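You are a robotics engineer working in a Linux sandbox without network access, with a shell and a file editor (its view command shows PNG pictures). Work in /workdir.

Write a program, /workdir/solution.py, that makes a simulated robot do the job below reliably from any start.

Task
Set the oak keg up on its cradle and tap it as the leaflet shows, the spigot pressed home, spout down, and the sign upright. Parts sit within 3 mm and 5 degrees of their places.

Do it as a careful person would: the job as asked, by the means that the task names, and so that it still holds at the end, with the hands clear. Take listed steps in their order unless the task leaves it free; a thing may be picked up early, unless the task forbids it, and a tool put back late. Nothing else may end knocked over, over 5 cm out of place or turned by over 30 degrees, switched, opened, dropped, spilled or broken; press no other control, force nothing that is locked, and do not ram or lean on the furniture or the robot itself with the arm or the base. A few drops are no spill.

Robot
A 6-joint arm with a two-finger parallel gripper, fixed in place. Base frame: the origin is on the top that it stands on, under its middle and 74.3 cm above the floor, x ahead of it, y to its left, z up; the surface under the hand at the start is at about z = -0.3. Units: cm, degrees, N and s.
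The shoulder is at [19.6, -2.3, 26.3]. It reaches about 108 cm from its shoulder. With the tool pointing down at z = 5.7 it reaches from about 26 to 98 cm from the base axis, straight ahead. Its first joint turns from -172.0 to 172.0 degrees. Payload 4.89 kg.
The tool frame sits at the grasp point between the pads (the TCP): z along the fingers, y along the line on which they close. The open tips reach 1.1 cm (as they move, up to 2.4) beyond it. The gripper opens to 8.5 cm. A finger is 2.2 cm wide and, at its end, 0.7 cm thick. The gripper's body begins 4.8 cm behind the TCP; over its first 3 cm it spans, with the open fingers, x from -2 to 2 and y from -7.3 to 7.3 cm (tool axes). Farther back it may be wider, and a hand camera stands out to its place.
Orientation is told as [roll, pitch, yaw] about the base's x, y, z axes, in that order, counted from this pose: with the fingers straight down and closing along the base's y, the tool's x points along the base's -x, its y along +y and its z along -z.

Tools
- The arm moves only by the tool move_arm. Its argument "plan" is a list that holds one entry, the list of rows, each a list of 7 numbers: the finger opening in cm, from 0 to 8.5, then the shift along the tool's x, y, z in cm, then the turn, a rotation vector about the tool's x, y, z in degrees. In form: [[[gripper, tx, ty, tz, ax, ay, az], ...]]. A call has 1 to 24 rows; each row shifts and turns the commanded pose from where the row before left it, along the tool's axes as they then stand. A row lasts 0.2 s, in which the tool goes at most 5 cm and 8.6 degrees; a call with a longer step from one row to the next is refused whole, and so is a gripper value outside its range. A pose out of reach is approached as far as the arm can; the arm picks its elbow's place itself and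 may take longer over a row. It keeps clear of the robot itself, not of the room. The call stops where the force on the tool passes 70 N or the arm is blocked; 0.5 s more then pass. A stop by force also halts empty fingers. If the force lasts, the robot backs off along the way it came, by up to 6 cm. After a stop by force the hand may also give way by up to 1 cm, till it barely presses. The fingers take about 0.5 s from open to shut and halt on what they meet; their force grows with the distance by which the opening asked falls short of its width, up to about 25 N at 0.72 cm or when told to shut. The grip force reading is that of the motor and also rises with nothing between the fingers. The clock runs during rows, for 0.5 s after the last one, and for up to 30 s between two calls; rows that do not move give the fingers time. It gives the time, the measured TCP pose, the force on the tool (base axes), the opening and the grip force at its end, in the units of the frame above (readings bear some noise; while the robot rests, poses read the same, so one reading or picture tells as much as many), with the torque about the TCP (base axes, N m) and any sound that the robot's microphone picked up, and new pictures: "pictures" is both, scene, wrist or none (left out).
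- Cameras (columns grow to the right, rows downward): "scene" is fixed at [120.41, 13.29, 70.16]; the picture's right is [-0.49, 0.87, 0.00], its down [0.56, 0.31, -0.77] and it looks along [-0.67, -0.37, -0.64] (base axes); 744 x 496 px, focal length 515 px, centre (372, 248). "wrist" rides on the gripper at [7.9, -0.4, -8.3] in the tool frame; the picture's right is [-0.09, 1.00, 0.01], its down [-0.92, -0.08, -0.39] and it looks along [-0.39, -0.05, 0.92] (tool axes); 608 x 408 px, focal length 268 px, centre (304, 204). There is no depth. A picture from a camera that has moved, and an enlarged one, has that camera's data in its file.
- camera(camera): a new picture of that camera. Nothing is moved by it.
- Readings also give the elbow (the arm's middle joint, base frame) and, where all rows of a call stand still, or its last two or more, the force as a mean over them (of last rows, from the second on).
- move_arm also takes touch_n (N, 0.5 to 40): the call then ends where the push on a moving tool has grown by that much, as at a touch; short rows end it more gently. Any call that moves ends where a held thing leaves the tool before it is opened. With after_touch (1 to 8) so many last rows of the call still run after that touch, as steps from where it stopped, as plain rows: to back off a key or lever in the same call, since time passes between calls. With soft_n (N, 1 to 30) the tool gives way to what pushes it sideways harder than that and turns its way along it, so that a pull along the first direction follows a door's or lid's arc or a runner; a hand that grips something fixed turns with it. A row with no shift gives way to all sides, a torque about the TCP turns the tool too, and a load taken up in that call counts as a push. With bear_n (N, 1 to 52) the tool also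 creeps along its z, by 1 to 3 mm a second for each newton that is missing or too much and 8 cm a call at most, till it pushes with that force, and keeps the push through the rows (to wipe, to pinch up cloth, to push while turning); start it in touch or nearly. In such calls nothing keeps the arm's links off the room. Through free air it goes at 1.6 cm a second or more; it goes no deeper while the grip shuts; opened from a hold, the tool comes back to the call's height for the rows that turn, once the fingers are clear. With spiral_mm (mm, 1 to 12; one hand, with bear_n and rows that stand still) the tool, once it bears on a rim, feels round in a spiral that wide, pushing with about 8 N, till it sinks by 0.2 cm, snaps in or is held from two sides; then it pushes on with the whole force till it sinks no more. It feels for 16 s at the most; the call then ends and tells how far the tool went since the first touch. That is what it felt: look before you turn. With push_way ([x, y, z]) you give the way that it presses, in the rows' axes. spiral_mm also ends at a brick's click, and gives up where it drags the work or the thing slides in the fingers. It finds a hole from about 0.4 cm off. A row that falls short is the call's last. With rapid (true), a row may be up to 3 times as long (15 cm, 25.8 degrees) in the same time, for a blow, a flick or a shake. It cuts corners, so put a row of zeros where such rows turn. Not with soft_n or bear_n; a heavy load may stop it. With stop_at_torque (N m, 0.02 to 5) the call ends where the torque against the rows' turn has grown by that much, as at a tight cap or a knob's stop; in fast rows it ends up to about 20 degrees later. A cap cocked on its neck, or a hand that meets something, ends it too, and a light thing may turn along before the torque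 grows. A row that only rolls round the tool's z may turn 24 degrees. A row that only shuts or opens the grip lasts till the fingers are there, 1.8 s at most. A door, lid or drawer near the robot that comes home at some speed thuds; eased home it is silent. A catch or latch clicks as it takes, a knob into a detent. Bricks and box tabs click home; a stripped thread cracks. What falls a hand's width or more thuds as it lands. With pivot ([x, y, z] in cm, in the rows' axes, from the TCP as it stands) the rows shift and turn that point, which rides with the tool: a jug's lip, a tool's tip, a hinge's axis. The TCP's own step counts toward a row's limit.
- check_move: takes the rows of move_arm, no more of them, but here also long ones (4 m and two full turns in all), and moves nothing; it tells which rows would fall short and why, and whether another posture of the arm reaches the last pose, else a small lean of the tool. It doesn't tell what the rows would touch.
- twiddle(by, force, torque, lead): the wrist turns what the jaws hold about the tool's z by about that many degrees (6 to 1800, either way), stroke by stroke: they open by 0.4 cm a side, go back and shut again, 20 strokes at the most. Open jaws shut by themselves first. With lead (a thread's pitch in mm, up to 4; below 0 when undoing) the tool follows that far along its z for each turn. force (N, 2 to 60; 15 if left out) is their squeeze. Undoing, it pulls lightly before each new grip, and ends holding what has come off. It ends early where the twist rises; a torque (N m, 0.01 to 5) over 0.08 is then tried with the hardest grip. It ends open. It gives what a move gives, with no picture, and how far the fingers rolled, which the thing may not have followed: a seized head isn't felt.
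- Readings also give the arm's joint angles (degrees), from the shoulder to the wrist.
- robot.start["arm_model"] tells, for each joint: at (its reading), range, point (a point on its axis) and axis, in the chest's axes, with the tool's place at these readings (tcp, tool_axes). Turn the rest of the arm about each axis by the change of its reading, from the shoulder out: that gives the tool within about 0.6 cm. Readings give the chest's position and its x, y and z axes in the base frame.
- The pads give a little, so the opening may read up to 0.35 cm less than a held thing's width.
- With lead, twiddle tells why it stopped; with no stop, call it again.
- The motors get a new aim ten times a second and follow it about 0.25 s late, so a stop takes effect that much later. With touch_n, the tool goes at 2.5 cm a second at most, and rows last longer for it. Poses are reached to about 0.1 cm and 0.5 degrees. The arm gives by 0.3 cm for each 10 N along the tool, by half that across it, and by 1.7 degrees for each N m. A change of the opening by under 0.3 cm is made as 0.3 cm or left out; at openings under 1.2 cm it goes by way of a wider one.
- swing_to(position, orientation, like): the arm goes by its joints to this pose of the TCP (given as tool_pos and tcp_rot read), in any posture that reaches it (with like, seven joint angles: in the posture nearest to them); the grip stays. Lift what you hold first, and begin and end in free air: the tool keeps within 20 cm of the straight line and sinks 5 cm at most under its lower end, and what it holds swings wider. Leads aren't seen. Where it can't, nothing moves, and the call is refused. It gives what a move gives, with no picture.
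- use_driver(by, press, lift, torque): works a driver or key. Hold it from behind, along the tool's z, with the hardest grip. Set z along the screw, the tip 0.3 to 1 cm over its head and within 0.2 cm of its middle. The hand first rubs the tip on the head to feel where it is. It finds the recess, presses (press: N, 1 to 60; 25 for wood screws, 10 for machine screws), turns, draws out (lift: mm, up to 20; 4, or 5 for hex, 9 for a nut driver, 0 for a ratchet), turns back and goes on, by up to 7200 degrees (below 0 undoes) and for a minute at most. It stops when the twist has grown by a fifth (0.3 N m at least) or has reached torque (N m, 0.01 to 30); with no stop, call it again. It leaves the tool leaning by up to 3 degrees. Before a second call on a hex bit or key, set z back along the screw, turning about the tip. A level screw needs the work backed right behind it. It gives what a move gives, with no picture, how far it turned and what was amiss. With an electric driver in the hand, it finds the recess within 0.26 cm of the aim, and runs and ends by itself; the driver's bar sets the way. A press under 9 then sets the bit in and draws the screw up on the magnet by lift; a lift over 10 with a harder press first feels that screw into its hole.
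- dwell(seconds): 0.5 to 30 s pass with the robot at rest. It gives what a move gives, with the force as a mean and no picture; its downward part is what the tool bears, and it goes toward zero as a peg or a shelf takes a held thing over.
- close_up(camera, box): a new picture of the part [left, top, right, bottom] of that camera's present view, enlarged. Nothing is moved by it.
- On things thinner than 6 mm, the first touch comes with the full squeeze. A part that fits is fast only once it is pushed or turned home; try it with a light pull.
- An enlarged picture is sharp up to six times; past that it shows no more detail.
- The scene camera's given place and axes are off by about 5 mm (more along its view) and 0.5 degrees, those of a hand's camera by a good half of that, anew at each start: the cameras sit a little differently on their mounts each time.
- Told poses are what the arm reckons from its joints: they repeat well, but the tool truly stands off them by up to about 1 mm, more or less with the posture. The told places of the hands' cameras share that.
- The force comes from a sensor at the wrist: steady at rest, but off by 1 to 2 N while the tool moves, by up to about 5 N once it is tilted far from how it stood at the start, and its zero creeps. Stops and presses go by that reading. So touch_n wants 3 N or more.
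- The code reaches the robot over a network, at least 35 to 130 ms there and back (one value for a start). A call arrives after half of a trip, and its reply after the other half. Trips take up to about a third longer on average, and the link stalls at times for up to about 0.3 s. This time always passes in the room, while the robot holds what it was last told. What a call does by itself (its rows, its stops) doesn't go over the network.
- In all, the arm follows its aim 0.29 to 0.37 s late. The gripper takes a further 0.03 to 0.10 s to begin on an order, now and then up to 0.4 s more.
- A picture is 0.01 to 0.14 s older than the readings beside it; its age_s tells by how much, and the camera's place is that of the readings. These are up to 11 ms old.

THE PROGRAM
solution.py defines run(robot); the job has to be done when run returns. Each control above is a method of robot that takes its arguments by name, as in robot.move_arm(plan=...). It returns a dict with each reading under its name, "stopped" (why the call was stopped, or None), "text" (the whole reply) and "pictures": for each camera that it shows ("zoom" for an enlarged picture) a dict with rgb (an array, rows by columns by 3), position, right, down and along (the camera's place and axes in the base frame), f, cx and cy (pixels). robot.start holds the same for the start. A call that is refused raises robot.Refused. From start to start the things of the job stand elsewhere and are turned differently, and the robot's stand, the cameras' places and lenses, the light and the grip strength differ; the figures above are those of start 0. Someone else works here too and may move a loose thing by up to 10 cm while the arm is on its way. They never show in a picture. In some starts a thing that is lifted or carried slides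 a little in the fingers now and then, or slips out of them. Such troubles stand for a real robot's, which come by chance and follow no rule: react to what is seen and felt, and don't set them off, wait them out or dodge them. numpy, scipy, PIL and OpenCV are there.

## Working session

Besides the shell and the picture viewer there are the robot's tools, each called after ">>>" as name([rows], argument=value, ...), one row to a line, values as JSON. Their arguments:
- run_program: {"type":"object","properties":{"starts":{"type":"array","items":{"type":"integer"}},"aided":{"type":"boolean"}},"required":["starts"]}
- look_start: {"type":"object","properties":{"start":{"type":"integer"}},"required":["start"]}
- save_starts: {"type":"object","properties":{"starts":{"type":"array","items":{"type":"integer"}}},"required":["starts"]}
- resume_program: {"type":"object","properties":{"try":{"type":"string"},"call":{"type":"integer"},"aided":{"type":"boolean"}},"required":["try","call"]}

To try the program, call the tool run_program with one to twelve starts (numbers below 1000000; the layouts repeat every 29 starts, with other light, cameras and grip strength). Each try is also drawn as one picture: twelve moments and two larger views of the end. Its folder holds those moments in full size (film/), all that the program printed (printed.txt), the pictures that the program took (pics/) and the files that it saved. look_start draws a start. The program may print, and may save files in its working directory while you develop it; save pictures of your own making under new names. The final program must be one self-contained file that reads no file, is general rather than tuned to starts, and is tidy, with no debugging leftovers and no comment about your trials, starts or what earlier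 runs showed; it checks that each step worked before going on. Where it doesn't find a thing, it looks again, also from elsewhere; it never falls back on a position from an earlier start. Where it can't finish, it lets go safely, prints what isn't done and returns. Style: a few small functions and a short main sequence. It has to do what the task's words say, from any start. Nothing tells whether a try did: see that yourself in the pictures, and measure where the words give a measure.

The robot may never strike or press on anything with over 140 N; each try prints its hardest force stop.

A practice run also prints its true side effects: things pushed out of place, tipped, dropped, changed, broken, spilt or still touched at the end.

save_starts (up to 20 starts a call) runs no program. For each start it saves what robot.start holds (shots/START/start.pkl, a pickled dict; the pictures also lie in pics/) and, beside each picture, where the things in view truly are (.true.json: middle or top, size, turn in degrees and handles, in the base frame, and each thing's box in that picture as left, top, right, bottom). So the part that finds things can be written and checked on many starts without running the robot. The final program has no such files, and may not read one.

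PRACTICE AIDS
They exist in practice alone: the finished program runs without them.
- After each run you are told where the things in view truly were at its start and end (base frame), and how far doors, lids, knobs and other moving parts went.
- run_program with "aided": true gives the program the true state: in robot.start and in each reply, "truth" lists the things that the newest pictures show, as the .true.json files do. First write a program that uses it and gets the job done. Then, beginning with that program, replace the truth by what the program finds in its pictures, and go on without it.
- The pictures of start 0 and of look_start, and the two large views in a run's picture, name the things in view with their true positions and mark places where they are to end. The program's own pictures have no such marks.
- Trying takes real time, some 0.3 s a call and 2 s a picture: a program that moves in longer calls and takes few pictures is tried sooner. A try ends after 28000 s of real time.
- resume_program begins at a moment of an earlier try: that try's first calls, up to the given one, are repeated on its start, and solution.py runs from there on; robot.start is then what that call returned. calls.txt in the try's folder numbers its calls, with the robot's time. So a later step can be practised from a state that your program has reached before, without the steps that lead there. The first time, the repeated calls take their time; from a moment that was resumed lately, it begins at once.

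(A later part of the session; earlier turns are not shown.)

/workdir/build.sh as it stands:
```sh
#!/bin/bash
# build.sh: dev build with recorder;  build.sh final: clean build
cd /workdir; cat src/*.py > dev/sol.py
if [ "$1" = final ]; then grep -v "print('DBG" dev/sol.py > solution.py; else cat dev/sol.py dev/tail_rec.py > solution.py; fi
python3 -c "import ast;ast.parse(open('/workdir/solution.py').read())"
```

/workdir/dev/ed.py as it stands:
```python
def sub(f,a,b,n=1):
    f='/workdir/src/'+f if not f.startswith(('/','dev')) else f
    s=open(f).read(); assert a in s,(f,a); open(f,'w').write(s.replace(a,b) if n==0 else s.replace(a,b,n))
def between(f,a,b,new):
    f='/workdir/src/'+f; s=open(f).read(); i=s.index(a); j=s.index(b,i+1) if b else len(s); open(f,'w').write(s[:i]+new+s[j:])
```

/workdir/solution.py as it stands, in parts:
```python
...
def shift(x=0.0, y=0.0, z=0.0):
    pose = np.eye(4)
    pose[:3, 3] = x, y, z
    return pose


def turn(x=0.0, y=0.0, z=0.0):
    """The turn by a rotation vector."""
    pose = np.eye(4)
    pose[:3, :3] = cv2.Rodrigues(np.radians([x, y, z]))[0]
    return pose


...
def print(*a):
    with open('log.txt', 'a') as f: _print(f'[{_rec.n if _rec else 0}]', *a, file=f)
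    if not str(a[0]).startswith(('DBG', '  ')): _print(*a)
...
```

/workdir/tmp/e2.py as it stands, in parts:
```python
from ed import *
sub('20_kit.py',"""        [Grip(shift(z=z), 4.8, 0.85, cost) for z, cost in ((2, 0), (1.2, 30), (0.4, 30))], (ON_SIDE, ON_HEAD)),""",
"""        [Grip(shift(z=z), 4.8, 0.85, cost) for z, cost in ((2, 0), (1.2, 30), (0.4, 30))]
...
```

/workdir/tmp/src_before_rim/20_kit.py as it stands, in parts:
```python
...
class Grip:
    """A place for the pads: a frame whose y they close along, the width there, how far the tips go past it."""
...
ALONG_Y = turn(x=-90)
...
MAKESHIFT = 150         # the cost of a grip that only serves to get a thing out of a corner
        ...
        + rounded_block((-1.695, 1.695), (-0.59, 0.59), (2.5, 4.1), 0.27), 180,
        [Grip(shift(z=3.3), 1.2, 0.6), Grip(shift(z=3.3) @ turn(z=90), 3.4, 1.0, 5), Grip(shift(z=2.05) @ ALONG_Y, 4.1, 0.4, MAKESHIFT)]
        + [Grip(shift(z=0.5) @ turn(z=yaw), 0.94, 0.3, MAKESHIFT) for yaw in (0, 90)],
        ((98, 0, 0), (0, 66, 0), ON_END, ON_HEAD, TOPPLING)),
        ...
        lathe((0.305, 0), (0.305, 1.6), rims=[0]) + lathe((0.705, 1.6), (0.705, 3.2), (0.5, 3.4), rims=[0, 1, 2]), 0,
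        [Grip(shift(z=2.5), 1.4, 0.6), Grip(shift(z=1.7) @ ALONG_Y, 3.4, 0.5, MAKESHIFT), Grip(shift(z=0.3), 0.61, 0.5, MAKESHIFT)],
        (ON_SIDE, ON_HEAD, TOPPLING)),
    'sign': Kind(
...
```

```bash
cd /workdir && cat src/75_planning.py src/80_handling.py
```

```text
# ---------------------------------------------------------------- choosing grips

@dataclass(eq=False)
class Hold:
    """A thing's pose in the tool frame, by one of its grips."""
    pose: np.ndarray
    grip: Grip
    cost: float


@dataclass
class Stance:
    """How the hand stands at a thing, where it waits open before or after, and where it holds the thing clear."""
    tool: np.ndarray
    posture: int
    opening: float
    away: np.ndarray
    hover: np.ndarray
    cost: float


@lru_cache(maxsize=None)
def holds(thing):
    """All ways to hold a thing, the best first: in the middle of the pads, by their ends, or by their corners."""
    found = []
    for grip, lean, flip in itertools.product(thing.grips, (*range(-170, 181, 10), -5, 5), (0, 180)):
        if flip and thing.repeat < 360 and abs(grip.frame[2, 1]) < 0.5:     # the same as on a likeness of the thing
            continue
        facing = grip.frame @ turn(z=flip) @ DOWN @ turn(y=lean)
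        slant = min(180 - tilt(facing), 70)
        end_on = max(30 - angle(facing[:3, :3] @ HAND_CAMERA, UP), 0)       # the camera should see the thing's foot
        for aside, depth, cost in [(0, grip.depth, 0), (0, 0.35, 20), (0, 0.15, 45), (-0.7, 0.38, 35), (0.7, 0.38, 35),
                                   (0, 0, 70), (-0.9, 0.1, 70), (0.9, 0.1, 70)]:
            tool = facing @ shift(aside, 0, depth - tip_reach(grip.width))
            found.append(Hold(inv(tool), grip, grip.cost + cost + 0.3 * slant + 0.01 * slant ** 2 + 2 * end_on))
    return sorted(found, key=lambda hold: hold.cost)


@lru_cache(maxsize=None)
def only_pads_touch(thing, hold):
    hand, skin = hand_shape(round(hold.grip.width + 0.25, 1)), apply(hold.pose, thing.shape.skin)
    return hand.gap(skin, 1) > 0.05 and hand.gap(skin * [1, 0, 1] - [0, 0, 0.5], 1) > 0.05


def strain(tool, posture):
    """What it costs to be near the joints' limits; infinite beyond them."""
    free = leeway(joints_for(tool, posture))
    return 2 * np.maximum(15 - free, 0).sum() + 60 * (posture < 0) if free.min() > 0 else np.inf


def stance(tool, posture, width, place, obstacles, least):
    """The stance for a tool pose at a place, or None where there is no room."""
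    def room(pose, opening, most=3.0):
        return clearance(joints_for(pose, posture), opening, obstacles, most=most) if strain(pose, posture) < np.inf else -1

    shut = room(tool, width, 0.7)
    asides = (0, 4, -4) if shut > least and room(place.before(0.7) @ tool, width, 0.7) > least - 0.1 else ()
    aside = next((aside for aside in asides if room(place.before(HOVER, aside) @ tool, width, 0.7) > least), None)
    for spare in (2.0, 1.2, 0.7) if aside is not None else ():
        opening, hover = min(width + spare, 8.5), place.before(HOVER, aside) @ tool
        there = min(shut, room(tool, opening, 0.7))
        for back in (-tool[:3, 2], UP, 0.6 * (UP - tool[:3, 2])) if there > least else ():
            away = shift(*5 * back) @ tool
            if all(room(pose, opening, 0.7) > min(there, 0.6) - 0.05 for pose in straight(tool, away, 1.3)):
                cost = strain(tool, posture) + 10 * (2 - spare) + 20 * (0.7 - there) + 5 * (3 - room(away, opening))
                blind = obstacles.hides(apply(hover, HAND_CAMERA), (place.before(0.2) @ place.goal)[None, :3, 3])[0]
                return Stance(tool, posture, opening, away, hover, cost + 20 * blind + 6 * abs(aside))
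    return None


def stance_at(bench, thing, place, hold, width, obstacles, least=0.07):
    """The best stance for a thing that is held so at a place, or None."""
    tools = thing.likenesses(place.goal) @ inv(hold)
    lowest = (tools[:, 2, :3] @ hand_shape(round(width, 1)).corners.T).min(1) + tools[:, 2, 3] - bench.level
    postures = (1, -1) if norm(place.goal[:2, 3] - SHOULDER[:2]) < 40 else (1,)
    options = itertools.product(tools[(tools[:, 2, 2] < 0.1) & (lowest > least)], postures)
    best = None
    for tool, posture in sorted(options, key=lambda option: strain(*option)):
        if strain(tool, posture) + 3 < (best.cost if best else np.inf) and not bench.bars(tool):
            found = stance(tool, posture, width, place, obstacles, least)
            best = found if found and (not best or found.cost < best.cost) else best
    return best


def far_over(thing):
    """Whether it is a keg that has rolled too far to be righted with one grip."""
    return thing.name == 'keg' and tilt(thing.pose) > 70 and abs(thing.pose[2, 1]) < 0.5


def righting(thing):
    """The moves that roll a fallen keg upright on the bench, or half way; the fingers cannot hold it out sideways."""
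    if thing.name != 'keg' or tilt(thing.pose) < 7:
        return []
    spot = shift(*thing.middle[:2], thing.body.corners[:, 2].min())
    axis = slanted(heading(thing.pose[:3, 2]) - 90, 90)
    return [spot @ thing.resting(turn(*axis * by) @ scaled(thing.pose, 0)) @ inv(thing.pose)
            for by in np.linspace(0, tilt(thing.pose) / (2 if far_over(thing) else 1), 24)]


def stops(bench, thing):
    """Places to put a thing down meanwhile: in its holder, or any way up on the roomiest spot near by."""
    if thing.name == 'keg':         # it is too heavy to be held out sideways
        return [bench.spot(seat @ turn(z=yaw), 1.6, 6) for seat in bench.holder_seats(thing) for yaw in (0, 180)]
    others = bench.bodies(thing) + block((-11, 11), (-22, 10), (0, 15)).moved(bench.top)

    def merit(spot):
        reach = norm(spot[:2] - SHOULDER[:2])
        room = others.gap(spot + np.outer([0.2, 6, 12], UP), 16)
        return room - 0.06 * norm(spot - thing.middle) - 0.5 * max(abs(reach - 60) - 12, 0)

    spots = grid(np.arange(-48, 49, 3), np.arange(-18, 19, 3), [0]).reshape(-1, 3)
    spot = bench.top @ shift(*max(spots, key=lambda spot: merit(apply(bench.top, spot))))
    holder = [] if thing.home is None else [bench.spot(thing.home, 1.6, 6)]
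    return holder + [bench.spot(spot @ turn(z=yaw) @ rest) for rest in thing.rests[not KINDS[thing.name].stands:]
                     for yaw in range(0, (thing.repeat or 1) if abs(rest[2, 2]) > 0.99 else 360, 90)]


class Planner:
    """Chooses how to take one thing from where it lies to a place."""

    def __init__(self, bench, thing):
        self.bench, self.thing, self.stances = bench, thing, {}
        self.obstacles = bench.obstacles(thing, *bench.riders(thing))
        self.riders = sum((rider.body for rider in bench.riders(thing)), Shape())
        self.here, self.righting = bench.spot(thing.pose, 1), righting(thing)[::-3]

    def stance(self, place, hold):
        if (id(place), hold) not in self.stances:
            obstacles = self.obstacles + self.riders if place is self.here else self.obstacles
            found = stance_at(self.bench, self.thing, place, hold.pose, hold.grip.width, obstacles)
            far = place is self.here and norm(self.thing.middle[:2] - SHOULDER[:2]) > 85
            self.stances[id(place), hold] = found or far and hold.grip.width < 2.7 and self.twisted_stance(hold)
        return self.stances[id(place), hold]

    def twisted_stance(self, hold):
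        """A stance at a narrow thing that cannot be reached squarely: the closing fingers turn it on the bench."""
        thing = self.thing
        pivot = shift(*(thing.pose @ hold.grip.frame)[:3, 3])
        for twist in 15, -15, 25, -25, 35, -35:
            place = self.bench.spot(pivot @ turn(z=twist) @ inv(pivot) @ thing.pose, 1)
            found = stance_at(self.bench, thing, place, hold.pose, min(hold.grip.width + 4, 8), self.obstacles + thing.body)
            if found and self.bench.bodies(thing).gap(apply(place.goal, thing.shape.skin), 1) > 0.5:
                found.cost += 20 + 2 * abs(twist)
                return found
        return None

    def suits(self, hold, *places):
        places = sorted(places, key=lambda place: abs(place.goal[2, 2]))        # lying things leave the fewest choices
        if not only_pads_touch(self.thing, hold) or not all(self.stance(place, hold) for place in places):
            return False
        takes = [self.stance(place, hold) for place in places if place is self.here]
        return all(clearance(joints_for(roll @ take.tool, take.posture), hold.grip.width, self.obstacles) > 0
                   for take in takes for roll in self.righting)

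    def shared_hold(self, a, b):
        """The best hold that suits both places, or None."""
        best, least = None, np.inf
        for hold in holds(self.thing):
            if hold.cost + 10 < least and self.suits(hold, a, b):
                cost = hold.cost + self.stance(a, hold).cost + self.stance(b, hold).cost
                best, least = (hold, cost) if cost < least else (best, least)
        return best

    def next_move(self, places):
        """The hold, the stance to take it, and one of the places or else a stop on the way there; or None."""
        meanwhile = stops(self.bench, self.thing)
        for _ in range(4) if self.shared_hold(self.here, self.here) else ():
            for place in places:
                hold = self.shared_hold(self.here, place)
                if hold:
                    return hold, self.stance(self.here, hold), place
            places = [stop for stop in meanwhile if any(self.shared_hold(place, stop) for place in places)]
        return None


# ---------------------------------------------------------------- handling things

def notice_moved(bench, view, thing):
    """Mark the loose things round a thing that the view should show and doesn't."""
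    for other in bench.loose():
        screen = bench.bodies(other)
        if 0 < norm(other.middle - thing.middle) < 22 and view.sees(other.body.corners, screen).mean() > 0.7:
            other.known = fit_pose(other.shape, [view], other.pose, RESTING, 0.3, screen)[1] > 0.3 / max(thing.tries, 1) ** 0.5
            print('DBG   neighbour', other.name, round(fit_pose(other.shape, [view], other.pose, RESTING, 0.3, screen)[1], 2))
            if not other.known:
                raise Trouble(f'the {other.name} is not where it was')


def grasp(bench, thing, hold, take):
    """Shut the fingers on a thing, after a last look at it from close by."""
    arm, planned = bench.arm, thing.pose
    arm.opening = take.opening
    if not bench.approach(take.posture, take.away, take.tool, take.hover):
        raise Trouble(f'there is no way to the {thing.name}')
    notice_moved(bench, arm.look(), thing)
    pose, agreed = refit(thing.shape, [arm.look(thing.body.corners)], planned, UNMOVED, bench.bodies(thing))
    print('DBG before', thing.name, offset(planned, pose).round(2), round(agreed, 2), 'lean', round(180 - tilt(take.tool)), 'cost', round(hold.cost), round(take.cost))
    if agreed < DOUBTFUL or norm(apply(pose - planned, thing.shape.corners), axis=1).max() > 0.5:
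        thing.pose, thing.known = pose if agreed > SURE else planned, False
        raise Trouble(f'the {thing.name} is not where it was')
    tool = bench.unsunk(thing, pose) @ inv(planned) @ take.tool
    touched = arm.slide_to(tool, 0.5, touch_n=5)
    if not touched or norm((tool - arm.tool)[:3, 3]) < 0.25:
        arm.set_opening(0)
    print('DBG grip', arm.width, round(hold.grip.width, 2), arm.force, touched)
    if abs(arm.width - hold.grip.width) > 0.35:
        arm.set_opening(take.opening)
        arm.slide_to(take.away, 1.5)
        thing.known = False
        raise Trouble(f'the fingers did not get the {thing.name}')
    held = inv(arm.tool) @ tool @ hold.pose
    bench.held, bench.hold, bench.held_width = thing, shift(y=-(held @ hold.grip.frame)[1, 3]) @ held, arm.width


def measure_hold(bench, view, enough=1.0):
    """Correct how the thing sits in the hand, by the hand camera's view and one from the scene camera,
    unless the first agrees well enough as it is; tell whether they show it there."""
    thing, tool, screen = bench.held, bench.arm.tool, bench.bodies()
    guess, pads = tool @ bench.hold, tool @ shift(z=tip_reach(bench.arm.width) - 0.7)
    bench.hold_agreed = before = agreement(thing.shape, [view], [guess], screen)
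    if before > max(enough, DOUBTFUL):
        return True
    views = [view, bench.arm.look(apply(guess, thing.shape.corners), 'scene')]
    views[1].doubt = bench.scene_doubt
    fits = [fit_pose(thing.shape, views, guess, IN_HAND, 0.35, screen, pads),
            refit(thing.shape, views, guess, IN_HAND, screen, pads)]
    if thing.name == 'sign':        # seen edge on it shows little, so it is also tried as merely slid down
        fits += [fit_pose(thing.shape, views, shift(z=-slid) @ guess, SLID, 0.2, screen) for slid in np.arange(0, 1.3, 0.2)]

    def merit(fit):
        moved = apply(fit[0] - guess, thing.shape.middle)
        return np.mean(fit[1:]) - norm(moved * [0.2, 0.2, 1 if moved[2] > 0 else 0.08])

    pose, both, after = max([(pose, both, agreement(thing.shape, [view], [pose], screen)) for pose, both in fits], key=merit)
    print('DBG hold', (offset(guess, pose)).round(2), round(before, 2), round(both, 2), round(after, 2))
    if (pose - guess)[2, 3] > 0.15 and after < before + 0.08:       # nothing slides upward by itself
        return before > DOUBTFUL
    if max(both, after) > DOUBTFUL:
        bench.hold, bench.hold_agreed = inv(tool) @ pose, after
    return max(both, after) > DOUBTFUL


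def let_down(bench):
    """Lower the held thing onto whatever is under it, let go and draw back."""
    arm = bench.arm
    arm.slide_to(shift(z=bench.level - arm.aim[2, 3]) @ arm.aim, 0.3, touch_n=4)
    arm.set_opening(arm.width + 1.5)
    bench.lose_held()
    arm.slide_to(arm.aim @ shift(z=-5), 0.5, touch_n=6)


def work_loose(bench):
    """Begin to lift a thing with a round shank, and twist it to and fro for as long as it sticks."""
    arm, pivot = bench.arm, shift(*bench.held.middle)
    zero = arm.feel()
    for _ in range(8):
        if all((zero - arm.feel(0.22 * UP))[2] < 7 for _ in range(2)):
            return
        print('DBG stuck', arm.force - zero)
        arm.follow([pivot @ turn(z=25 * np.sin(a)) @ inv(pivot) @ arm.aim for a in np.linspace(0, 2 * np.pi, 22)])
        bench.check_hold()


def lift(bench):
    arm, thing = bench.arm, bench.held
    if thing.name in ('handle', 'peg'):
        work_loose(bench)
    arm.slide_to(shift(z=1 + HOVER) @ arm.aim, 0.7)
    bench.check_hold()
    if not measure_hold(bench, arm.look(apply(arm.tool @ bench.hold, thing.shape.corners))):
        let_down(bench)
        raise Trouble(f'the {thing.name} did not sit in the hand as it should')


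def carry(bench, place):
    """Bring the held thing close to a place; return the stance there, or None where there is no way."""
    there = stance_at(bench, bench.held, place, bench.hold, bench.arm.width, bench.obstacles(), -0.1)
    return there if there and bench.approach(there.posture, there.hover, there.tool, there.away) else None


def line_up(bench, place, goal, gap):
    """See the held thing and its place in one picture, and bring it to the gap before that; return the goal, corrected."""
    arm, thing, base, close = bench.arm, bench.held, place.base, gap < 0.5
    view = arm.look(np.r_[apply(arm.tool @ bench.hold, thing.shape.corners), apply(place.goal, thing.shape.corners)])
    if not measure_hold(bench, view, bench.hold_agreed - 0.08 if close else 1):      # close up, their edges mingle
        raise Trouble(f'the {thing.name} does not sit in the hand as it should')
    screen = bench.bodies(base) + thing.shape.moved(arm.tool @ bench.hold)
    mark = place.mark.moved(scale=bench.scale) if place.mark else base.shape
    pose, agreed = fit_pose(mark, [view], base.pose, [0.06, 0.06, 0.05, 0.1, 0.1, 0.2], 0.2, screen)
    print('DBG base', offset(base.pose, pose).round(2), round(agreed, 2))
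    goal = thing.likeness(pose @ place.seat if agreed > 0.3 else goal, arm.tool @ bench.hold)
    tool = place.before(gap) @ goal @ inv(bench.hold)
    for pose in tool, goal @ inv(bench.hold):
        if clearance(joints_for(pose, np.sign(arm.joints[4])), arm.width, bench.obstacles()) < -0.25:
            raise Trouble(f'the {thing.name} has slid too far in the fingers')
    if not arm.slide_to(tool, 0.5, touch_n=4) and close:
        arm.settle_at(tool)
    bench.check_hold()
    print('DBG over', offset(goal, arm.tool @ bench.hold).round(2), arm.force)
    return goal


def missing(bench, place, goal):
    """How far the held thing has yet to go in."""
    return (goal - bench.arm.tool @ bench.hold)[:3, 3] @ place.way


def lower_in(bench, place, goal, zero):
    """Lower the thing till it touches, and feel round for the opening if that is early; tell whether it is in."""
    arm = bench.arm
    for _ in range(2):
        if missing(bench, place, goal) > 0.12 and (zero - arm.force) @ place.way < 3:
            arm.slide_to(shift(*(missing(bench, place, goal) + 0.5) * place.way) @ arm.aim, 0.15, touch_n=4)
            print('DBG down', offset(goal, arm.tool @ bench.hold).round(2), arm.force)
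    if 0.3 < missing(bench, place, goal) < place.entry + 0.35 and place.push:
        if leeway(arm.joints).min() < 2.5:      # the robot's own search needs play in the joints
            return feel_in(bench, place, goal, zero)
        arm.follow([arm.aim] * 2, bear_n=place.push, spiral_mm=3, push_way=(place.way @ arm.aim[:3, :3]).tolist())
        print('DBG spiral', offset(goal, arm.tool @ bench.hold).round(2), arm.force)
    return missing(bench, place, goal) < 0.35 or not place.entry


def feel_in(bench, place, goal, zero):
    """Enter in small steps till the thing snaps in or bears on its seat; tell whether it is in.
    On the rim it tries spots ever further round the goal; deeper in it gives way to the sideward push."""
    arm, way = bench.arm, place.way
    free_till, friction = (place.entry - 0.2, 7) if place.push > TIGHT else (0.35, 1.3)
    dodge, step, jams, spots, arm.heard = [], 0.2 * way, 0, 0, ''
    for _ in range(45):
        force = arm.feel(*dodge, step) - zero
        bench.check_hold()
        against, left, dodge = -force @ way, missing(bench, place, goal), []
        jammed = against > friction and left > free_till
        print('DBG step', offset(goal, arm.tool @ bench.hold).round(2)[:3], (force @ goal[:3, :3]).round(1), 'JAM' * int(jammed))
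        if 'snap' in arm.heard or against > place.push and not jammed or left < (-1.2 if place.mark else -0.4):
            return 'snap' in arm.heard or not place.mark
        if jammed:
            jams += 1
            aside = 0.07 * (force + against * way) / norm(force + against * way)
            if place.entry - left < (0.12 if jams < 3 else 0.35):
                spots += 1
                spot = 0.08 * spots ** 0.5 * (turn(*137.5 * spots * way) @ goal)[:3, 0]
                aside = spot + (goal - arm.tool @ bench.hold)[:3, 3] - left * way
            dodge = [-max(0.2, 0.05 * against) * way, aside]
        if spots > 9 or jams - spots > 5:
            break
        step = 0.2 * (way - KEG_DIP * UP * (place.mark is not None and left < 0))
    return False


def draw_keg_home(bench, place):
    """The push on the spigot slides the keg along its cradle: draw it back by the spigot."""
    for _ in range(2):
        back = missing(bench, place, place.base.place.goal @ place.seat) - 0.05
        if back < -0.06:
            print('DBG pull', back)
            bench.arm.feel(back * place.way + KEG_DIP * max(-back - 0.2, 0) * UP)


def enter(bench, place):
    """Aim the held thing and set it into its place; tell whether it went in, and else draw it back."""
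    arm, entered = bench.arm, False
    zero, way_back = arm.feel(), [arm.aim]
    try:
        goal = line_up(bench, place, place.goal, 0.7)
        way_back.insert(0, arm.aim)
        entered = (lower_in if place.base is bench.board else feel_in)(bench, place, line_up(bench, place, goal, 0.3), zero)
        bench.check_hold()
    finally:
        for pose in way_back if bench.held and not entered else ():
            arm.slide_to(pose, 0.5)
    return entered


def insert(bench, place):
    """Set the held thing into its place, on the board with up to three tries."""
    on_board = place.base is bench.board
    if not any(enter(bench, place) for _ in range(3 if on_board else 1)):
        for doubted in bench.loose() if on_board else [place.base]:
            doubted.known = False
        raise Trouble(f'the {bench.held.name} did not go in')


def release(bench, there):
    """Ease the push, let go and draw back."""
    arm, thing = bench.arm, bench.held
    if norm(arm.force) > 7:
        arm.follow([arm.tool] * 2)
    for one in bench.riders(thing) + [thing]:
        one.pose = arm.tool @ bench.hold @ inv(thing.pose) @ one.pose
    bench.held = None
    arm.set_opening(there.opening)
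    arm.slide_to(arm.aim @ inv(there.tool) @ there.away, 1.5)


def put(bench, places):
    """Carry the held thing to the first of the places that can be reached, set it in, and see how it sits."""
    thing, keg = bench.held, bench.named('keg')[0]
    for place in places:
        there = carry(bench, place)
        if there:
            insert(bench, place)
            if place.mark:
                draw_keg_home(bench, place)
            release(bench, there)
            inspect(bench, thing, bench.riders(thing) if place.base is bench.board else dict.fromkeys([keg, place.base]))
            print('DBG inspected', thing.name, offset(thing.likeness(place.goal, thing.pose), thing.pose).round(2))
            return
    raise Trouble(f'there is no way to put the {thing.name} there')


def free_hand(bench):
    """Put what is still in the hand on a free spot, or else straight down."""
    if bench.held:
        with suppress(Trouble):
            put(bench, stops(bench, bench.held))
    if bench.held:
        let_down(bench)


def press_home(bench, thing):
    """Press a tight part that has stuck short of its seat with the shut fingers."""
    arm = bench.arm
    on_top = shift(z=thing.shape.corners[:, 2].max() + tip_reach(0)) @ DOWN
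    there = stance_at(bench, thing, Place(thing, np.eye(4)), inv(on_top), 0, bench.obstacles(thing))
    arm.opening, thing.pressed = 0, True
    if not there or not bench.travel(there.hover, there.posture):
        raise Trouble(f'there is no way to press the {thing.name}')
    arm.slide_to(there.tool, 0.3, touch_n=4)
    arm.follow([arm.aim] * 12, bear_n=48)
    arm.slide_to(there.away, 1.0)
    inspect(bench, thing, [thing.place.base])


def move(bench, thing, places):
    """Take a thing to one of the places or one stop nearer to them; tell whether there is a grip for that."""
    thing.pose = bench.unsunk(thing, thing.pose)
    planner = Planner(bench, thing)
    plan = planner.next_move([planner.here] if far_over(thing) else places)
    if plan:
        hold, take, place = plan
        hold.cost += 15         # a further try will differ
        grasp(bench, thing, hold, take)
        bench.arm.follow([roll @ bench.arm.aim for roll in righting(thing)])
        if place is planner.here:
            let_down(bench)
        else:
            lift(bench)
            put(bench, [place])
    return bool(plan)
```

```bash
cd /workdir && cat src/10_geometry.py src/30_arm_model.py
```

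```text
"""Set the oak keg up on its cradle and tap it, in the order of the leaflet.

Every part has a small 3-D model. The models are found and fitted by their edges in the
cameras' pictures, and the same models keep the arm's moves clear of the things around.
Lengths are in cm, angles in degrees, poses are 4 x 4 matrices in the base frame.
"""
import itertools
from collections import Counter
from contextlib import suppress
from dataclasses import dataclass
from functools import cached_property, lru_cache

import cv2
import numpy as np
from numpy.linalg import inv, norm
from scipy.linalg import block_diag
from scipy.ndimage import maximum_filter
from scipy.optimize import least_squares
from scipy.spatial import ConvexHull, distance_matrix
from scipy.spatial.transform import Rotation


class Trouble(Exception):
    """A try has not worked."""


class GiveUp(Exception):
    """The job cannot go on."""


# ---------------------------------------------------------------- poses

def shift(x=0.0, y=0.0, z=0.0):
    pose = np.eye(4)
    pose[:3, 3] = x, y, z
    return pose


def turn(x=0.0, y=0.0, z=0.0):
    """The turn by a rotation vector."""
    pose = np.eye(4)
    pose[:3, :3] = cv2.Rodrigues(np.radians([x, y, z]))[0]
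    return pose


def nudge(six):
    return shift(*six[:3]) @ turn(*six[3:6])


def offset(a, b):
    """The shift and rotation vector that lead from pose a to pose b, in the axes of a."""
    step = inv(a) @ b
    return np.r_[step[:3, 3], Rotation.from_matrix(step[:3, :3]).as_rotvec(degrees=True)]


def apply(pose, points):
    return np.asarray(points) @ pose[:3, :3].T + pose[:3, 3]


def heading(vector):
    return np.degrees(np.arctan2(vector[1], vector[0]))


def angle(u, v):
    return np.degrees(np.arccos(np.clip(np.dot(u, v) / norm(u) / norm(v), -1, 1)))


def tilt(pose):
    return angle(pose[:3, 2], [0, 0, 1])


def grid(*axes):
    return np.stack(np.meshgrid(*axes, indexing='ij'), -1)


# ---------------------------------------------------------------- shapes

SIDES = np.float32(Rotation.random(400, random_state=0).apply([0, 0, 1]))


class Shape:
    """Convex solids, with points on their edges and rings on their round sides.

    An edge point is [place, direction]; a ring is [centre, axis, radius, slope].
    """

    def __init__(self, solids=(), edges=(), rings=(), faces=None):
        self.solids = list(solids)
        self.faces = faces or [np.unique(ConvexHull(solid).equations.round(4), axis=0) for solid in solids]
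        self.edges = np.reshape(edges, (-1, 6))
        self.rings = np.reshape(rings, (-1, 8))

    def __add__(self, other):
        return Shape(self.solids + other.solids, np.r_[self.edges, other.edges], np.r_[self.rings, other.rings],
                     self.faces + other.faces)

    def moved(self, pose=np.eye(4), scale=1.0):
        edges, rings = self.edges.copy(), self.rings.copy()
        for rows in edges, rings:
            rows[:, :3] = apply(pose, rows[:, :3]) * scale
            rows[:, 3:6] = rows[:, 3:6] @ pose[:3, :3].T
        rings[:, 6] *= scale
        return Shape([apply(pose, solid) * scale for solid in self.solids], edges, rings,
                     [faces @ inv(pose) * [1, 1, 1, scale] for faces in self.faces])

    @cached_property
    def corners(self):
        return np.concatenate(self.solids or [self.edges[:, :3]])

    @cached_property
    def middle(self):
        return (self.corners.min(0) + self.corners.max(0)) / 2

    @cached_property
    def radius(self):
        return norm(self.corners - self.middle, axis=1).max()

    @cached_property
    def bounds(self):
        return np.array([[solid.min(0), solid.max(0)] for solid in self.solids]).reshape(-1, 2, 3)

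    @cached_property
    def skin(self):
        """Points all over the surface, closer together on small solids."""
        points = []
        for solid in self.solids:
            pitch = 0.15 + 0.08 * np.median(np.ptp(solid, axis=0)) + 0.02 * np.ptp(solid, axis=0).max()
            steps = np.linspace(0, 1, int(norm(np.ptp(solid, axis=0)) / pitch) + 2)
            shares = np.array([(a, b, 1 - a - b) for a in steps for b in steps if a + b < 1.001])
            dense = (shares @ solid[ConvexHull(solid).simplices]).reshape(-1, 3)
            points += [solid, dense[np.unique((dense / pitch).round(), axis=0, return_index=True)[1]]]
        return np.concatenate(points)

    @cached_property
    def outlines(self):
        """48 edge points, counted from its middle, as seen from far off on each of the SIDES."""
        found = [self.outline(self.middle + 1000 * side) - np.r_[self.middle, 0, 0, 0] for side in SIDES]
        return np.float32([edges[np.linspace(0, len(edges) - 1, 48).astype(int)] for edges in found])

    def gap(self, points, most):
        """The distance of the nearest of the points from the solids, where it is under the given most."""
        points, least = np.ascontiguousarray(points.T), most
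        low, high = self.bounds[:, 0] - most, self.bounds[:, 1] + most
        for i in np.flatnonzero(((low < points.max(1)) & (high > points.min(1))).all(1)):
            close = points[:, ((points > low[i, :, None]) & (points < high[i, :, None])).all(0)]
            if close.size:
                least = min(least, (self.faces[i][:, :3] @ close + self.faces[i][:, 3:]).max(0).min())
        return least

    def hides(self, eye, points, margin=-0.03):
        """Which of the points cannot be seen from the eye."""
        hidden = np.zeros(len(points), bool)
        for faces in self.faces:
            at_eye = faces[:, :3] @ eye + faces[:, 3] - margin
            if at_eye.max() < 0:
                continue
            rate = (points - eye) @ faces[:, :3].T + 1e-12
            crossing = -at_eye / rate
            hidden |= np.where(rate < 0, crossing, 0).max(1) < np.where(rate > 0, crossing, 1).min(1)
        return hidden

    def outline(self, eye):
        """The edge points, sides of round things included, that the eye can see."""
        centre, axis, radius, slope = np.split(self.rings, [3, 6, 7], axis=1)
        height = ((eye - centre) * axis).sum(1, keepdims=True)
        toward = eye - centre - height * axis
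        reach = norm(toward, axis=1, keepdims=True) + 1e-9
        cos = (radius + slope * height) / reach
        found = [self.edges]
        for side in 1, -1:
            out = (cos * toward + side * np.sqrt(np.abs(1 - cos ** 2)) * np.cross(axis, toward)) / reach
            found.append(np.c_[centre + radius * out, axis + slope * out][np.abs(cos[:, 0]) < 0.9])
        found = np.concatenate(found)
        sight = found[:, :3] - eye
        found = found[norm(np.cross(sight, found[:, 3:]), axis=1) > 0.25 * norm(sight, axis=1)]
        return found[~self.hides(eye, found[:, :3])]


def lines(corners, closed=True, pitch=0.25):
    corners = np.array(corners, float)
    edges = []
    for a, b in zip(corners, np.roll(corners, -1, 0) if closed else corners[1:]):
        count = round(norm(b - a) / pitch)
        edges += [np.r_[a + (b - a) * (i + 0.5) / count, (b - a) / norm(b - a)] for i in range(count)]
    return Shape(edges=edges)


def rectangle(x, y, z, half_x, half_y, pitch=0.25):
    return lines([(x + i * half_x, y + j * half_y, z) for i, j in ((-1, -1), (1, -1), (1, 1), (-1, 1))], pitch=pitch)


def circle(radius, z):
    a = np.linspace(0, 2 * np.pi, int(16 + 12 * radius), endpoint=False)
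    return Shape(edges=np.c_[radius * np.cos(a), radius * np.sin(a), z + 0 * a, -np.sin(a), np.cos(a), 0 * a])


def block(x, y, z):
    """A solid without edges, from its extents."""
    return Shape([grid(x, y, z).reshape(-1, 3).astype(float)])


def lathe(*profile, rims=()):
    """A convex solid turned about z, from (radius, z) pairs; rims are the numbers of its sharp ones."""
    a = np.linspace(0, 2 * np.pi, 24, endpoint=False)
    solid = np.concatenate([np.c_[r * np.cos(a), r * np.sin(a), z + 0 * a] for r, z in profile])
    rings = []
    for (r0, z0), (r1, z1) in zip(profile, profile[1:]):
        count = int((z1 - z0) / (0.1 + 0.04 * r0))
        rings += [[0, 0, z0 + t * (z1 - z0), 0, 0, 1, r0 + t * (r1 - r0), (r1 - r0) / (z1 - z0)]
                  for t in (np.arange(count) + 0.5) / max(count, 1)]
    return sum((circle(*profile[i]) for i in rims), Shape([solid], rings=rings))


def rounded_block(x, y, z, radius):
    corners = block(*[(low + radius, high - radius) for low, high in (x, y, z)]).corners
    rods = sum((lathe((radius, 0), (radius, norm(b - a))).moved(shift(*a) @ turn(*np.cross([0, 0, 90], b > a)))
                for a, b in itertools.combinations(corners, 2) if (a != b).sum() == 1), Shape())
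    return Shape([rods.corners], rings=rods.rings)


def plank(half, *columns):
    """A plank that is mirrored in x, from the columns (x0, x1, bottom, top at x0, top at x1) of its right half."""
    columns = [(-b, -a, low, hb, ha) for a, b, low, ha, hb in columns[::-1] if a > 0] + list(columns)
    path = [p for a, b, _, ha, hb in columns for p in ((a, ha), (b, hb))]
    path += [p for a, b, low, _, _ in columns[::-1] for p in ((b, low), (a, low))]
    path = np.array([p for p, _ in itertools.groupby(path)], float)
    bends = np.array([angle(p - a, b - p) for a, p, b in zip(np.roll(path, 1, 0), path, np.roll(path, -1, 0))])
    solids = [np.array([(x, y, z) for x, z in ((a, low), (b, low), (a, ha), (b, hb)) for y in (-half, half)])
              for a, b, low, ha, hb in columns]
    sides = [lines([(x, y, z) for x, z in path[bends > 1]]) for y in (-half, half)]
    across = [lines([(x, -half, z), (x, half, z)], False, 0.15) for x, z in path[bends > 30]]
    return sum(sides + across, Shape(solids))


# ---------------------------------------------------------------- the robot's build

DOWN = turn(y=180)                                  # the tool at roll, pitch and yaw 0
SHOULDER = np.array([6.0, 0.0, 26.3])               # where the first two axes cross
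UPPER_ARM, FOREARM, WRIST_SIDE, WRIST_LENGTH, HAND_LENGTH = 42.5, 39.2, 13.4, 10.0, 24.18
HAND_CAMERA = (7.9, 0, -8.3)
JOINT_LIMITS = np.array([[-165, 165], [-90, 108], [7, 158.8], [-44, 268], [15, 155], [-171, 171]])
EXITS = [(0, 0, 0), (0, 0, 5), (0, 0, 10), (0, 0, 17), (0, 0, 26),         # how a swing may begin: outward, aside, up
         (8, 0, 8), (-8, 0, 8), (14, 0, 20), (-14, 0, 20), (12, 0, 2), (0, -10, 0), (0, 10, 0), (5, -10, 5)]
DETOURS = (-30, -50, -70, -90, -50, -120), (30, 10, 10, 60, 50, 120)       # how far the joints may stray in mid-swing


def tip_reach(opening):
    """How far the finger tips stand out beyond the TCP."""
    return np.sqrt(5.75 ** 2 - (opening / 2 - 0.57) ** 2) - 3.3


@lru_cache(maxsize=None)
def gripper_shape(opening):
    """The gripper in the tool frame."""
    half, tip = opening / 2, tip_reach(opening)

    def link(width, *corners):
        return Shape([np.array([(x, y, z) for y, z in corners for x in (-width, width)])])

    pad = block((-1.1, 1.1), (half, half + 0.75), (tip - 3.75, tip))
    finger = (block((-0.75, 0.75), (half + 0.7, half + 1.4), (tip - 3.8, tip - 0.5))
              + block((-1.4, 1.4), (half + 0.1, half + 1.5), (tip - 5.2, tip - 3.75))
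              + link(1.9, (half + 0.15, tip - 4.4), (half + 1.4, tip - 4.9), (2.0, -8.2), (0.7, -7.6))
              + link(0.8, (half + 1.4, tip - 3.8), (half + 3.2, tip - 4.4), (5.9 + 0.35 * half, tip - 8.8),
                     (5.6 + 0.25 * half, tip - 10.2), (3.0, -9.0)))
    body = (link(1.8, (-1.8, -4.8), (1.8, -4.8), (4.2, -8), (-4.2, -8), (4, -10), (-4, -10))
            + Shape(lathe((3.9, -20), (3.9, -10)).solids)
            + block((-5.5, -3), (-1.8, 1.8), (-12.1, -8.2)))
    return pad + pad.moved(turn(z=180)) + finger + finger.moved(turn(z=180)) + body


@lru_cache(maxsize=None)
def hand_shape(opening):
    """The gripper and its camera's housing."""
    return gripper_shape(opening) + block((3.5, 10.3), (-2.3, 2.3), (-12.4, -7.9))


MOUNTING = (block((-13.2, 15.3), (-21.8, 13.2), (6.5, 10.3)) + Shape(lathe((10, -1.5), (10, 7)).solids)
            + block((-11.5, -5.5), (-20, -14), (10, 120)))          # the robot's plate, its foot and its pole
TRUNK = Shape(lathe((7.5, 10), (7.5, 33)).solids).moved(shift(*SHOULDER[:2]))


def tool_at(joints):
    swing, upper, elbow, bend, side, roll = joints
    wrist = turn(z=swing) @ turn(y=upper) @ shift(z=UPPER_ARM) @ turn(y=elbow) @ shift(0, WRIST_SIDE, FOREARM)
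    return (shift(*SHOULDER) @ wrist @ turn(y=-bend) @ shift(WRIST_LENGTH) @ turn(x=90 - side) @ DOWN
            @ turn(z=roll) @ shift(z=HAND_LENGTH))


def drift(joints, zeros):
    """How the tool stands off its told pose, in its own axes, when the four middle joints are off by the zeros."""
    return inv(tool_at(joints)) @ tool_at(joints + np.r_[0, zeros, 0])


def joints_for(tool, posture=1):
    """The joint angles, elbow up, for a tool pose; in posture -1 the wrist is turned over."""
    wrist = tool[:3, 3] - HAND_LENGTH * tool[:3, 2] - SHOULDER
    out = np.hypot(*wrist[:2])
    if out < WRIST_SIDE + 1:
        return np.zeros(6)
    swing = heading(wrist) - np.degrees(np.arcsin(WRIST_SIDE / out))
    axes = turn(z=-swing) @ tool @ DOWN
    pitch = np.arctan2(axes[0, 2], axes[2, 2]) + np.pi * (posture < 0)
    side, roll = posture * np.arccos(np.clip(-axes[1, 2], -1, 1)), np.arctan2(-posture * axes[1, 0], posture * axes[1, 1])
    x, z = np.sqrt(out ** 2 - WRIST_SIDE ** 2) - WRIST_LENGTH * np.cos(pitch), wrist[2] + WRIST_LENGTH * np.sin(pitch)
    elbow = np.arccos(np.clip((x * x + z * z - UPPER_ARM ** 2 - FOREARM ** 2) / (2 * UPPER_ARM * FOREARM), -1, 1))
    upper = np.arctan2(x, z) - np.arctan2(FOREARM * np.sin(elbow), UPPER_ARM + FOREARM * np.cos(elbow))
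    bend = (upper + elbow - pitch + 1.2) % (2 * np.pi) - 1.2
    return np.array([swing, *np.degrees([upper, elbow, bend, side, roll])])


def leeway(joints):
    """How far each joint keeps from its limits; below 0 for a pose out of reach."""
    joints = np.r_[joints[:4], abs(joints[4]), joints[5]]
    return np.minimum(joints - JOINT_LIMITS[:, 0], JOINT_LIMITS[:, 1] - joints)


def link_points(joints):
    """Points along the middle of the upper arm, of the forearm and of the wrist."""
    shoulder = shift(*SHOULDER) @ turn(z=joints[0]) @ turn(y=joints[1])
    elbow = shoulder @ shift(z=UPPER_ARM) @ turn(y=joints[2])
    wrist = elbow @ shift(z=FOREARM) @ turn(y=-joints[3])
    bends = [(0, y, 0) for y in (-3, 0, 4, 8)] + [(x, WRIST_SIDE, 0) for x in (-3, 0, 3, 6)]
    return (apply(shoulder, np.linspace([0, 13.8, 0], [0, 13.8, UPPER_ARM], 12)),
            apply(elbow, np.linspace([0, 0.7, 0], [0, 0.7, FOREARM], 12)),
            np.r_[apply(wrist, bends), apply(tool_at(joints), [(0, 0, z) for z in (-27, -24.5, -22)])])


def arm_shape(joints):
    """The arm's links, roughly."""
    cube = grid(*[(-4.5, 4.5)] * 3).reshape(-1, 1, 3)
    return sum((Shape([(points + cube).reshape(-1, 3)]) for points in link_points(joints)), TRUNK)


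def clearance(joints, opening, obstacles, load=None, most=3.0):
    """How far the robot, and the points of a load in its tool frame, keep from the obstacles; below 0 out of reach."""
    tool = tool_at(joints)
    hand = apply(tool, hand_shape(round(opening, 1)).skin)
    points = hand if load is None else np.r_[hand, apply(tool, load)]
    upper_arm, forearm, wrist = link_points(joints)
    ahead = apply(turn(z=-joints[0]), apply(tool, [0, 0, -HAND_LENGTH]) - SHOULDER)[0]      # of the first joint's axis

    def apart(a, b):
        return norm(a[:, None] - b, axis=2).min()

    return min(obstacles.gap(points, most), obstacles.gap(np.r_[forearm, wrist], most + 5) - 5,
               MOUNTING.gap(upper_arm, most + 6) - 6, TRUNK.gap(points, most), TRUNK.gap(wrist, most + 5) - 5,
               apart(upper_arm, points[::20]) - 8, apart(upper_arm, wrist) - 10, ahead - 5.5,
               2.5 * (apart(forearm, points[::20]) - 4.5), 2 + 0.6 * np.delete(leeway(joints), 4).min())


def straight(a, b, step=3.0, turn_step=6.0):
    """Poses along the straight way from a to b, without a."""
    way = offset(a, b)
    count = int(max(norm(way[:3]) / step, norm(way[3:]) / turn_step)) + 1
    return [a @ nudge(way * i / count) for i in range(1, count + 1)]


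def swung(first, last):
    """Joint angles that turn evenly from the first to the last, starting and ending gently."""
    coarse = [tool_at(joints) for joints in np.linspace(first, last, 9)]
    steps = np.array([offset(p, q) for p, q in zip(coarse, coarse[1:])])
    count = int(8 * max(norm(steps[:, :3], axis=1).max() / 4.2, norm(steps[:, 3:], axis=1).max() / 7.5)) + 1
    shares = np.cumsum([0.33, 0.67] + [1] * max(count - 2, 0) + [0.67, 0.33])
    return [first + (last - first) * share / shares[-1] for share in shares]


def halfway(first, last):
    """The joint angles between two others, with the wrist square unless it turns over."""
    middle = (first + last) / 2
    middle[4] = 45 * (np.sign(first[4]) + np.sign(last[4]))
    return middle


def routes(first, last, room):
    """Ways from the first joint angles to the last, first those on which room(joints) stays most ample."""
    ends = [(tool_at(joints)[:3, 3], max(room(joints), least) - 0.1) for joints, least in ((first, -1), (last, -0.1))]

    def clear(way):
        return all(room(joints) >= min(ample, *(need + 0.15 * norm(tool_at(joints)[:3, 3] - end) for end, need in ends))
                   for joints in way)

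    def frees(way):
        return clear(way[-1:]) and np.diff([room(joints) for joints in [first] + way]).min() > -0.05

    def exits(joints):
        pose = tool_at(joints)
        outward = turn(z=heading(pose[:3, 3] - SHOULDER))
        ways = [(up + 1.5 * np.hypot(out, aside), straight(pose, shift(*apply(outward, [out, aside, up])) @ pose))
                for out, aside, up in EXITS]
        ways = [(cost, [joints_for(one, np.sign(joints[4])) for one in poses]) for cost, poses in ways]
        return [(cost, way) for cost, way in ways if clear(way) or joints is first and frees(way)]

    count = 400 if first[4] * last[4] > 0 else 1200         # turning the wrist over leaves few ways
    detours = np.random.default_rng(0).uniform(*DETOURS, (count, 6)) * np.linspace(0.4, 1, count)[:, None]
    for ample in 2.5, 1.2, 0.5:
        pairs = sorted(itertools.product(exits(first), exits(last)), key=lambda pair: pair[0][0] + pair[1][0])
        for ((_, out), (_, back)), detour in zip(itertools.cycle(pairs), [None] * len(pairs) + list(detours)):
            by = [] if detour is None else [halfway(out[-1], back[-1]) + detour]
            if clear(by):
                swing = [joints for a, b in itertools.pairwise([out[-1], *by, back[-1]]) for joints in swung(a, b)]
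                if clear(swing[::5]) and clear(swing):
                    yield out + out[-1:] + swing + back[-1:] + back[::-1] + [last]
```

```bash
cd /workdir && ./build.sh final && cp solution.py tmp/final_v2.py && python3 dev/unused.py; grep -nE "DBG|open\(|pickle|truth|import os|json|sleep|TODO|start [0-9]|trial" solution.py; python3 -m pyflakes solution.py 2>&1 | head; wc solution.py; awk 'length>130' solution.py | wc -l; grep -n "print(" solution.py; tail -22 solution.py; grep -l "" -d skip runs/*start40[6-9]?/calls.txt 2>/dev/null; ls shots | grep -E "^40[6-9].$"
```

```text
def run
python3.13: No module named pyflakes
  2093  13711 107538 solution.py
2
802:    def footprint(self, shape):
1306:    inside = relief.footprint(block(*[(RIM - half, half - RIM) for half in BENCH_HALF], (0, 1)).moved(bench.top))
1307:    bare = ~relief.footprint(sum((support.body for support in supports), Shape()))
1309:    floors += [(z, relief.footprint(support.body), 2) for support in supports for z in support.floors
2059:            print(trouble)
2075:            print(trouble)
2088:        print(reason)
2093:    print('Not fitted: ' + ', '.join(undone.elements()) if undone else 'The keg is set up and tapped.')
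        try:
            return step(bench)
        except Trouble as trouble:
            print(trouble)
    raise GiveUp('the trouble does not end')


def run(robot):
    bench = Bench(robot)
    try:
        insist(survey, bench)
        parts = assign_places(bench)
        assemble(bench, parts)
        insist(review, bench)
        assemble(bench, parts)
    except (GiveUp, robot.Refused) as reason:
        print(reason)
    with suppress(Trouble, robot.Refused):
        free_hand(bench)
        bench.keep_above(TALLEST)
    undone = Counter(step[0] for step in STEPS) - Counter(thing.name for thing in bench.things if thing.fitted)
    print('Not fitted: ' + ', '.join(undone.elements()) if undone else 'The keg is set up and tapped.')
```

```bash
cd /workdir && awk 'length>130 {print NR": "$0}' solution.py; cat > tmp/e9.py <<'E'
from ed import *
sub('20_kit.py','''        [Grip(shift(z=3.3), 1.2, 0.6), Grip(shift(z=3.3) @ turn(z=90), 3.4, 1.0, 5), Grip(shift(z=2.05) @ ALONG_Y, 4.1, 0.4, MAKESHIFT)]''',
'''        [Grip(shift(z=3.3), 1.2, 0.6), Grip(shift(z=3.3) @ turn(z=90), 3.4, 1.0, 5),
         Grip(shift(z=2.05) @ ALONG_Y, 4.1, 0.4, MAKESHIFT)]''')
sub('20_kit.py','''        [Grip(shift(z=2.5), 1.4, 0.6), Grip(shift(z=1.7) @ ALONG_Y, 3.4, 0.5, MAKESHIFT), Grip(shift(z=0.3), 0.61, 0.5, MAKESHIFT)],''',
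'''        [Grip(shift(z=2.5), 1.4, 0.6), Grip(shift(z=1.7) @ ALONG_Y, 3.4, 0.5, MAKESHIFT),
         Grip(shift(z=0.3), 0.61, 0.5, MAKESHIFT)],''')
E
./P tmp/e9.py && ./build.sh final && cp solution.py tmp/final_v2.py && awk 'length>130' solution.py | wc -l && (cd /tmp && python3 -c "
import importlib.util as u
s=u.spec_from_file_location('s','/workdir/solution.py'); m=u.module_from_spec(s); import sys; sys.modules['s']=m; s.loader.exec_module(m); print('imports ok')"); md5sum solution.py
```

```text
313:         [Grip(shift(z=3.3), 1.2, 0.6), Grip(shift(z=3.3) @ turn(z=90), 3.4, 1.0, 5), Grip(shift(z=2.05) @ ALONG_Y, 4.1, 0.4, MAKESHIFT)]
322:         [Grip(shift(z=2.5), 1.4, 0.6), Grip(shift(z=1.7) @ ALONG_Y, 3.4, 0.5, MAKESHIFT), Grip(shift(z=0.3), 0.61, 0.5, MAKESHIFT)],
0
imports ok
c050f386086436f61cc92114645c8359  solution.py
```

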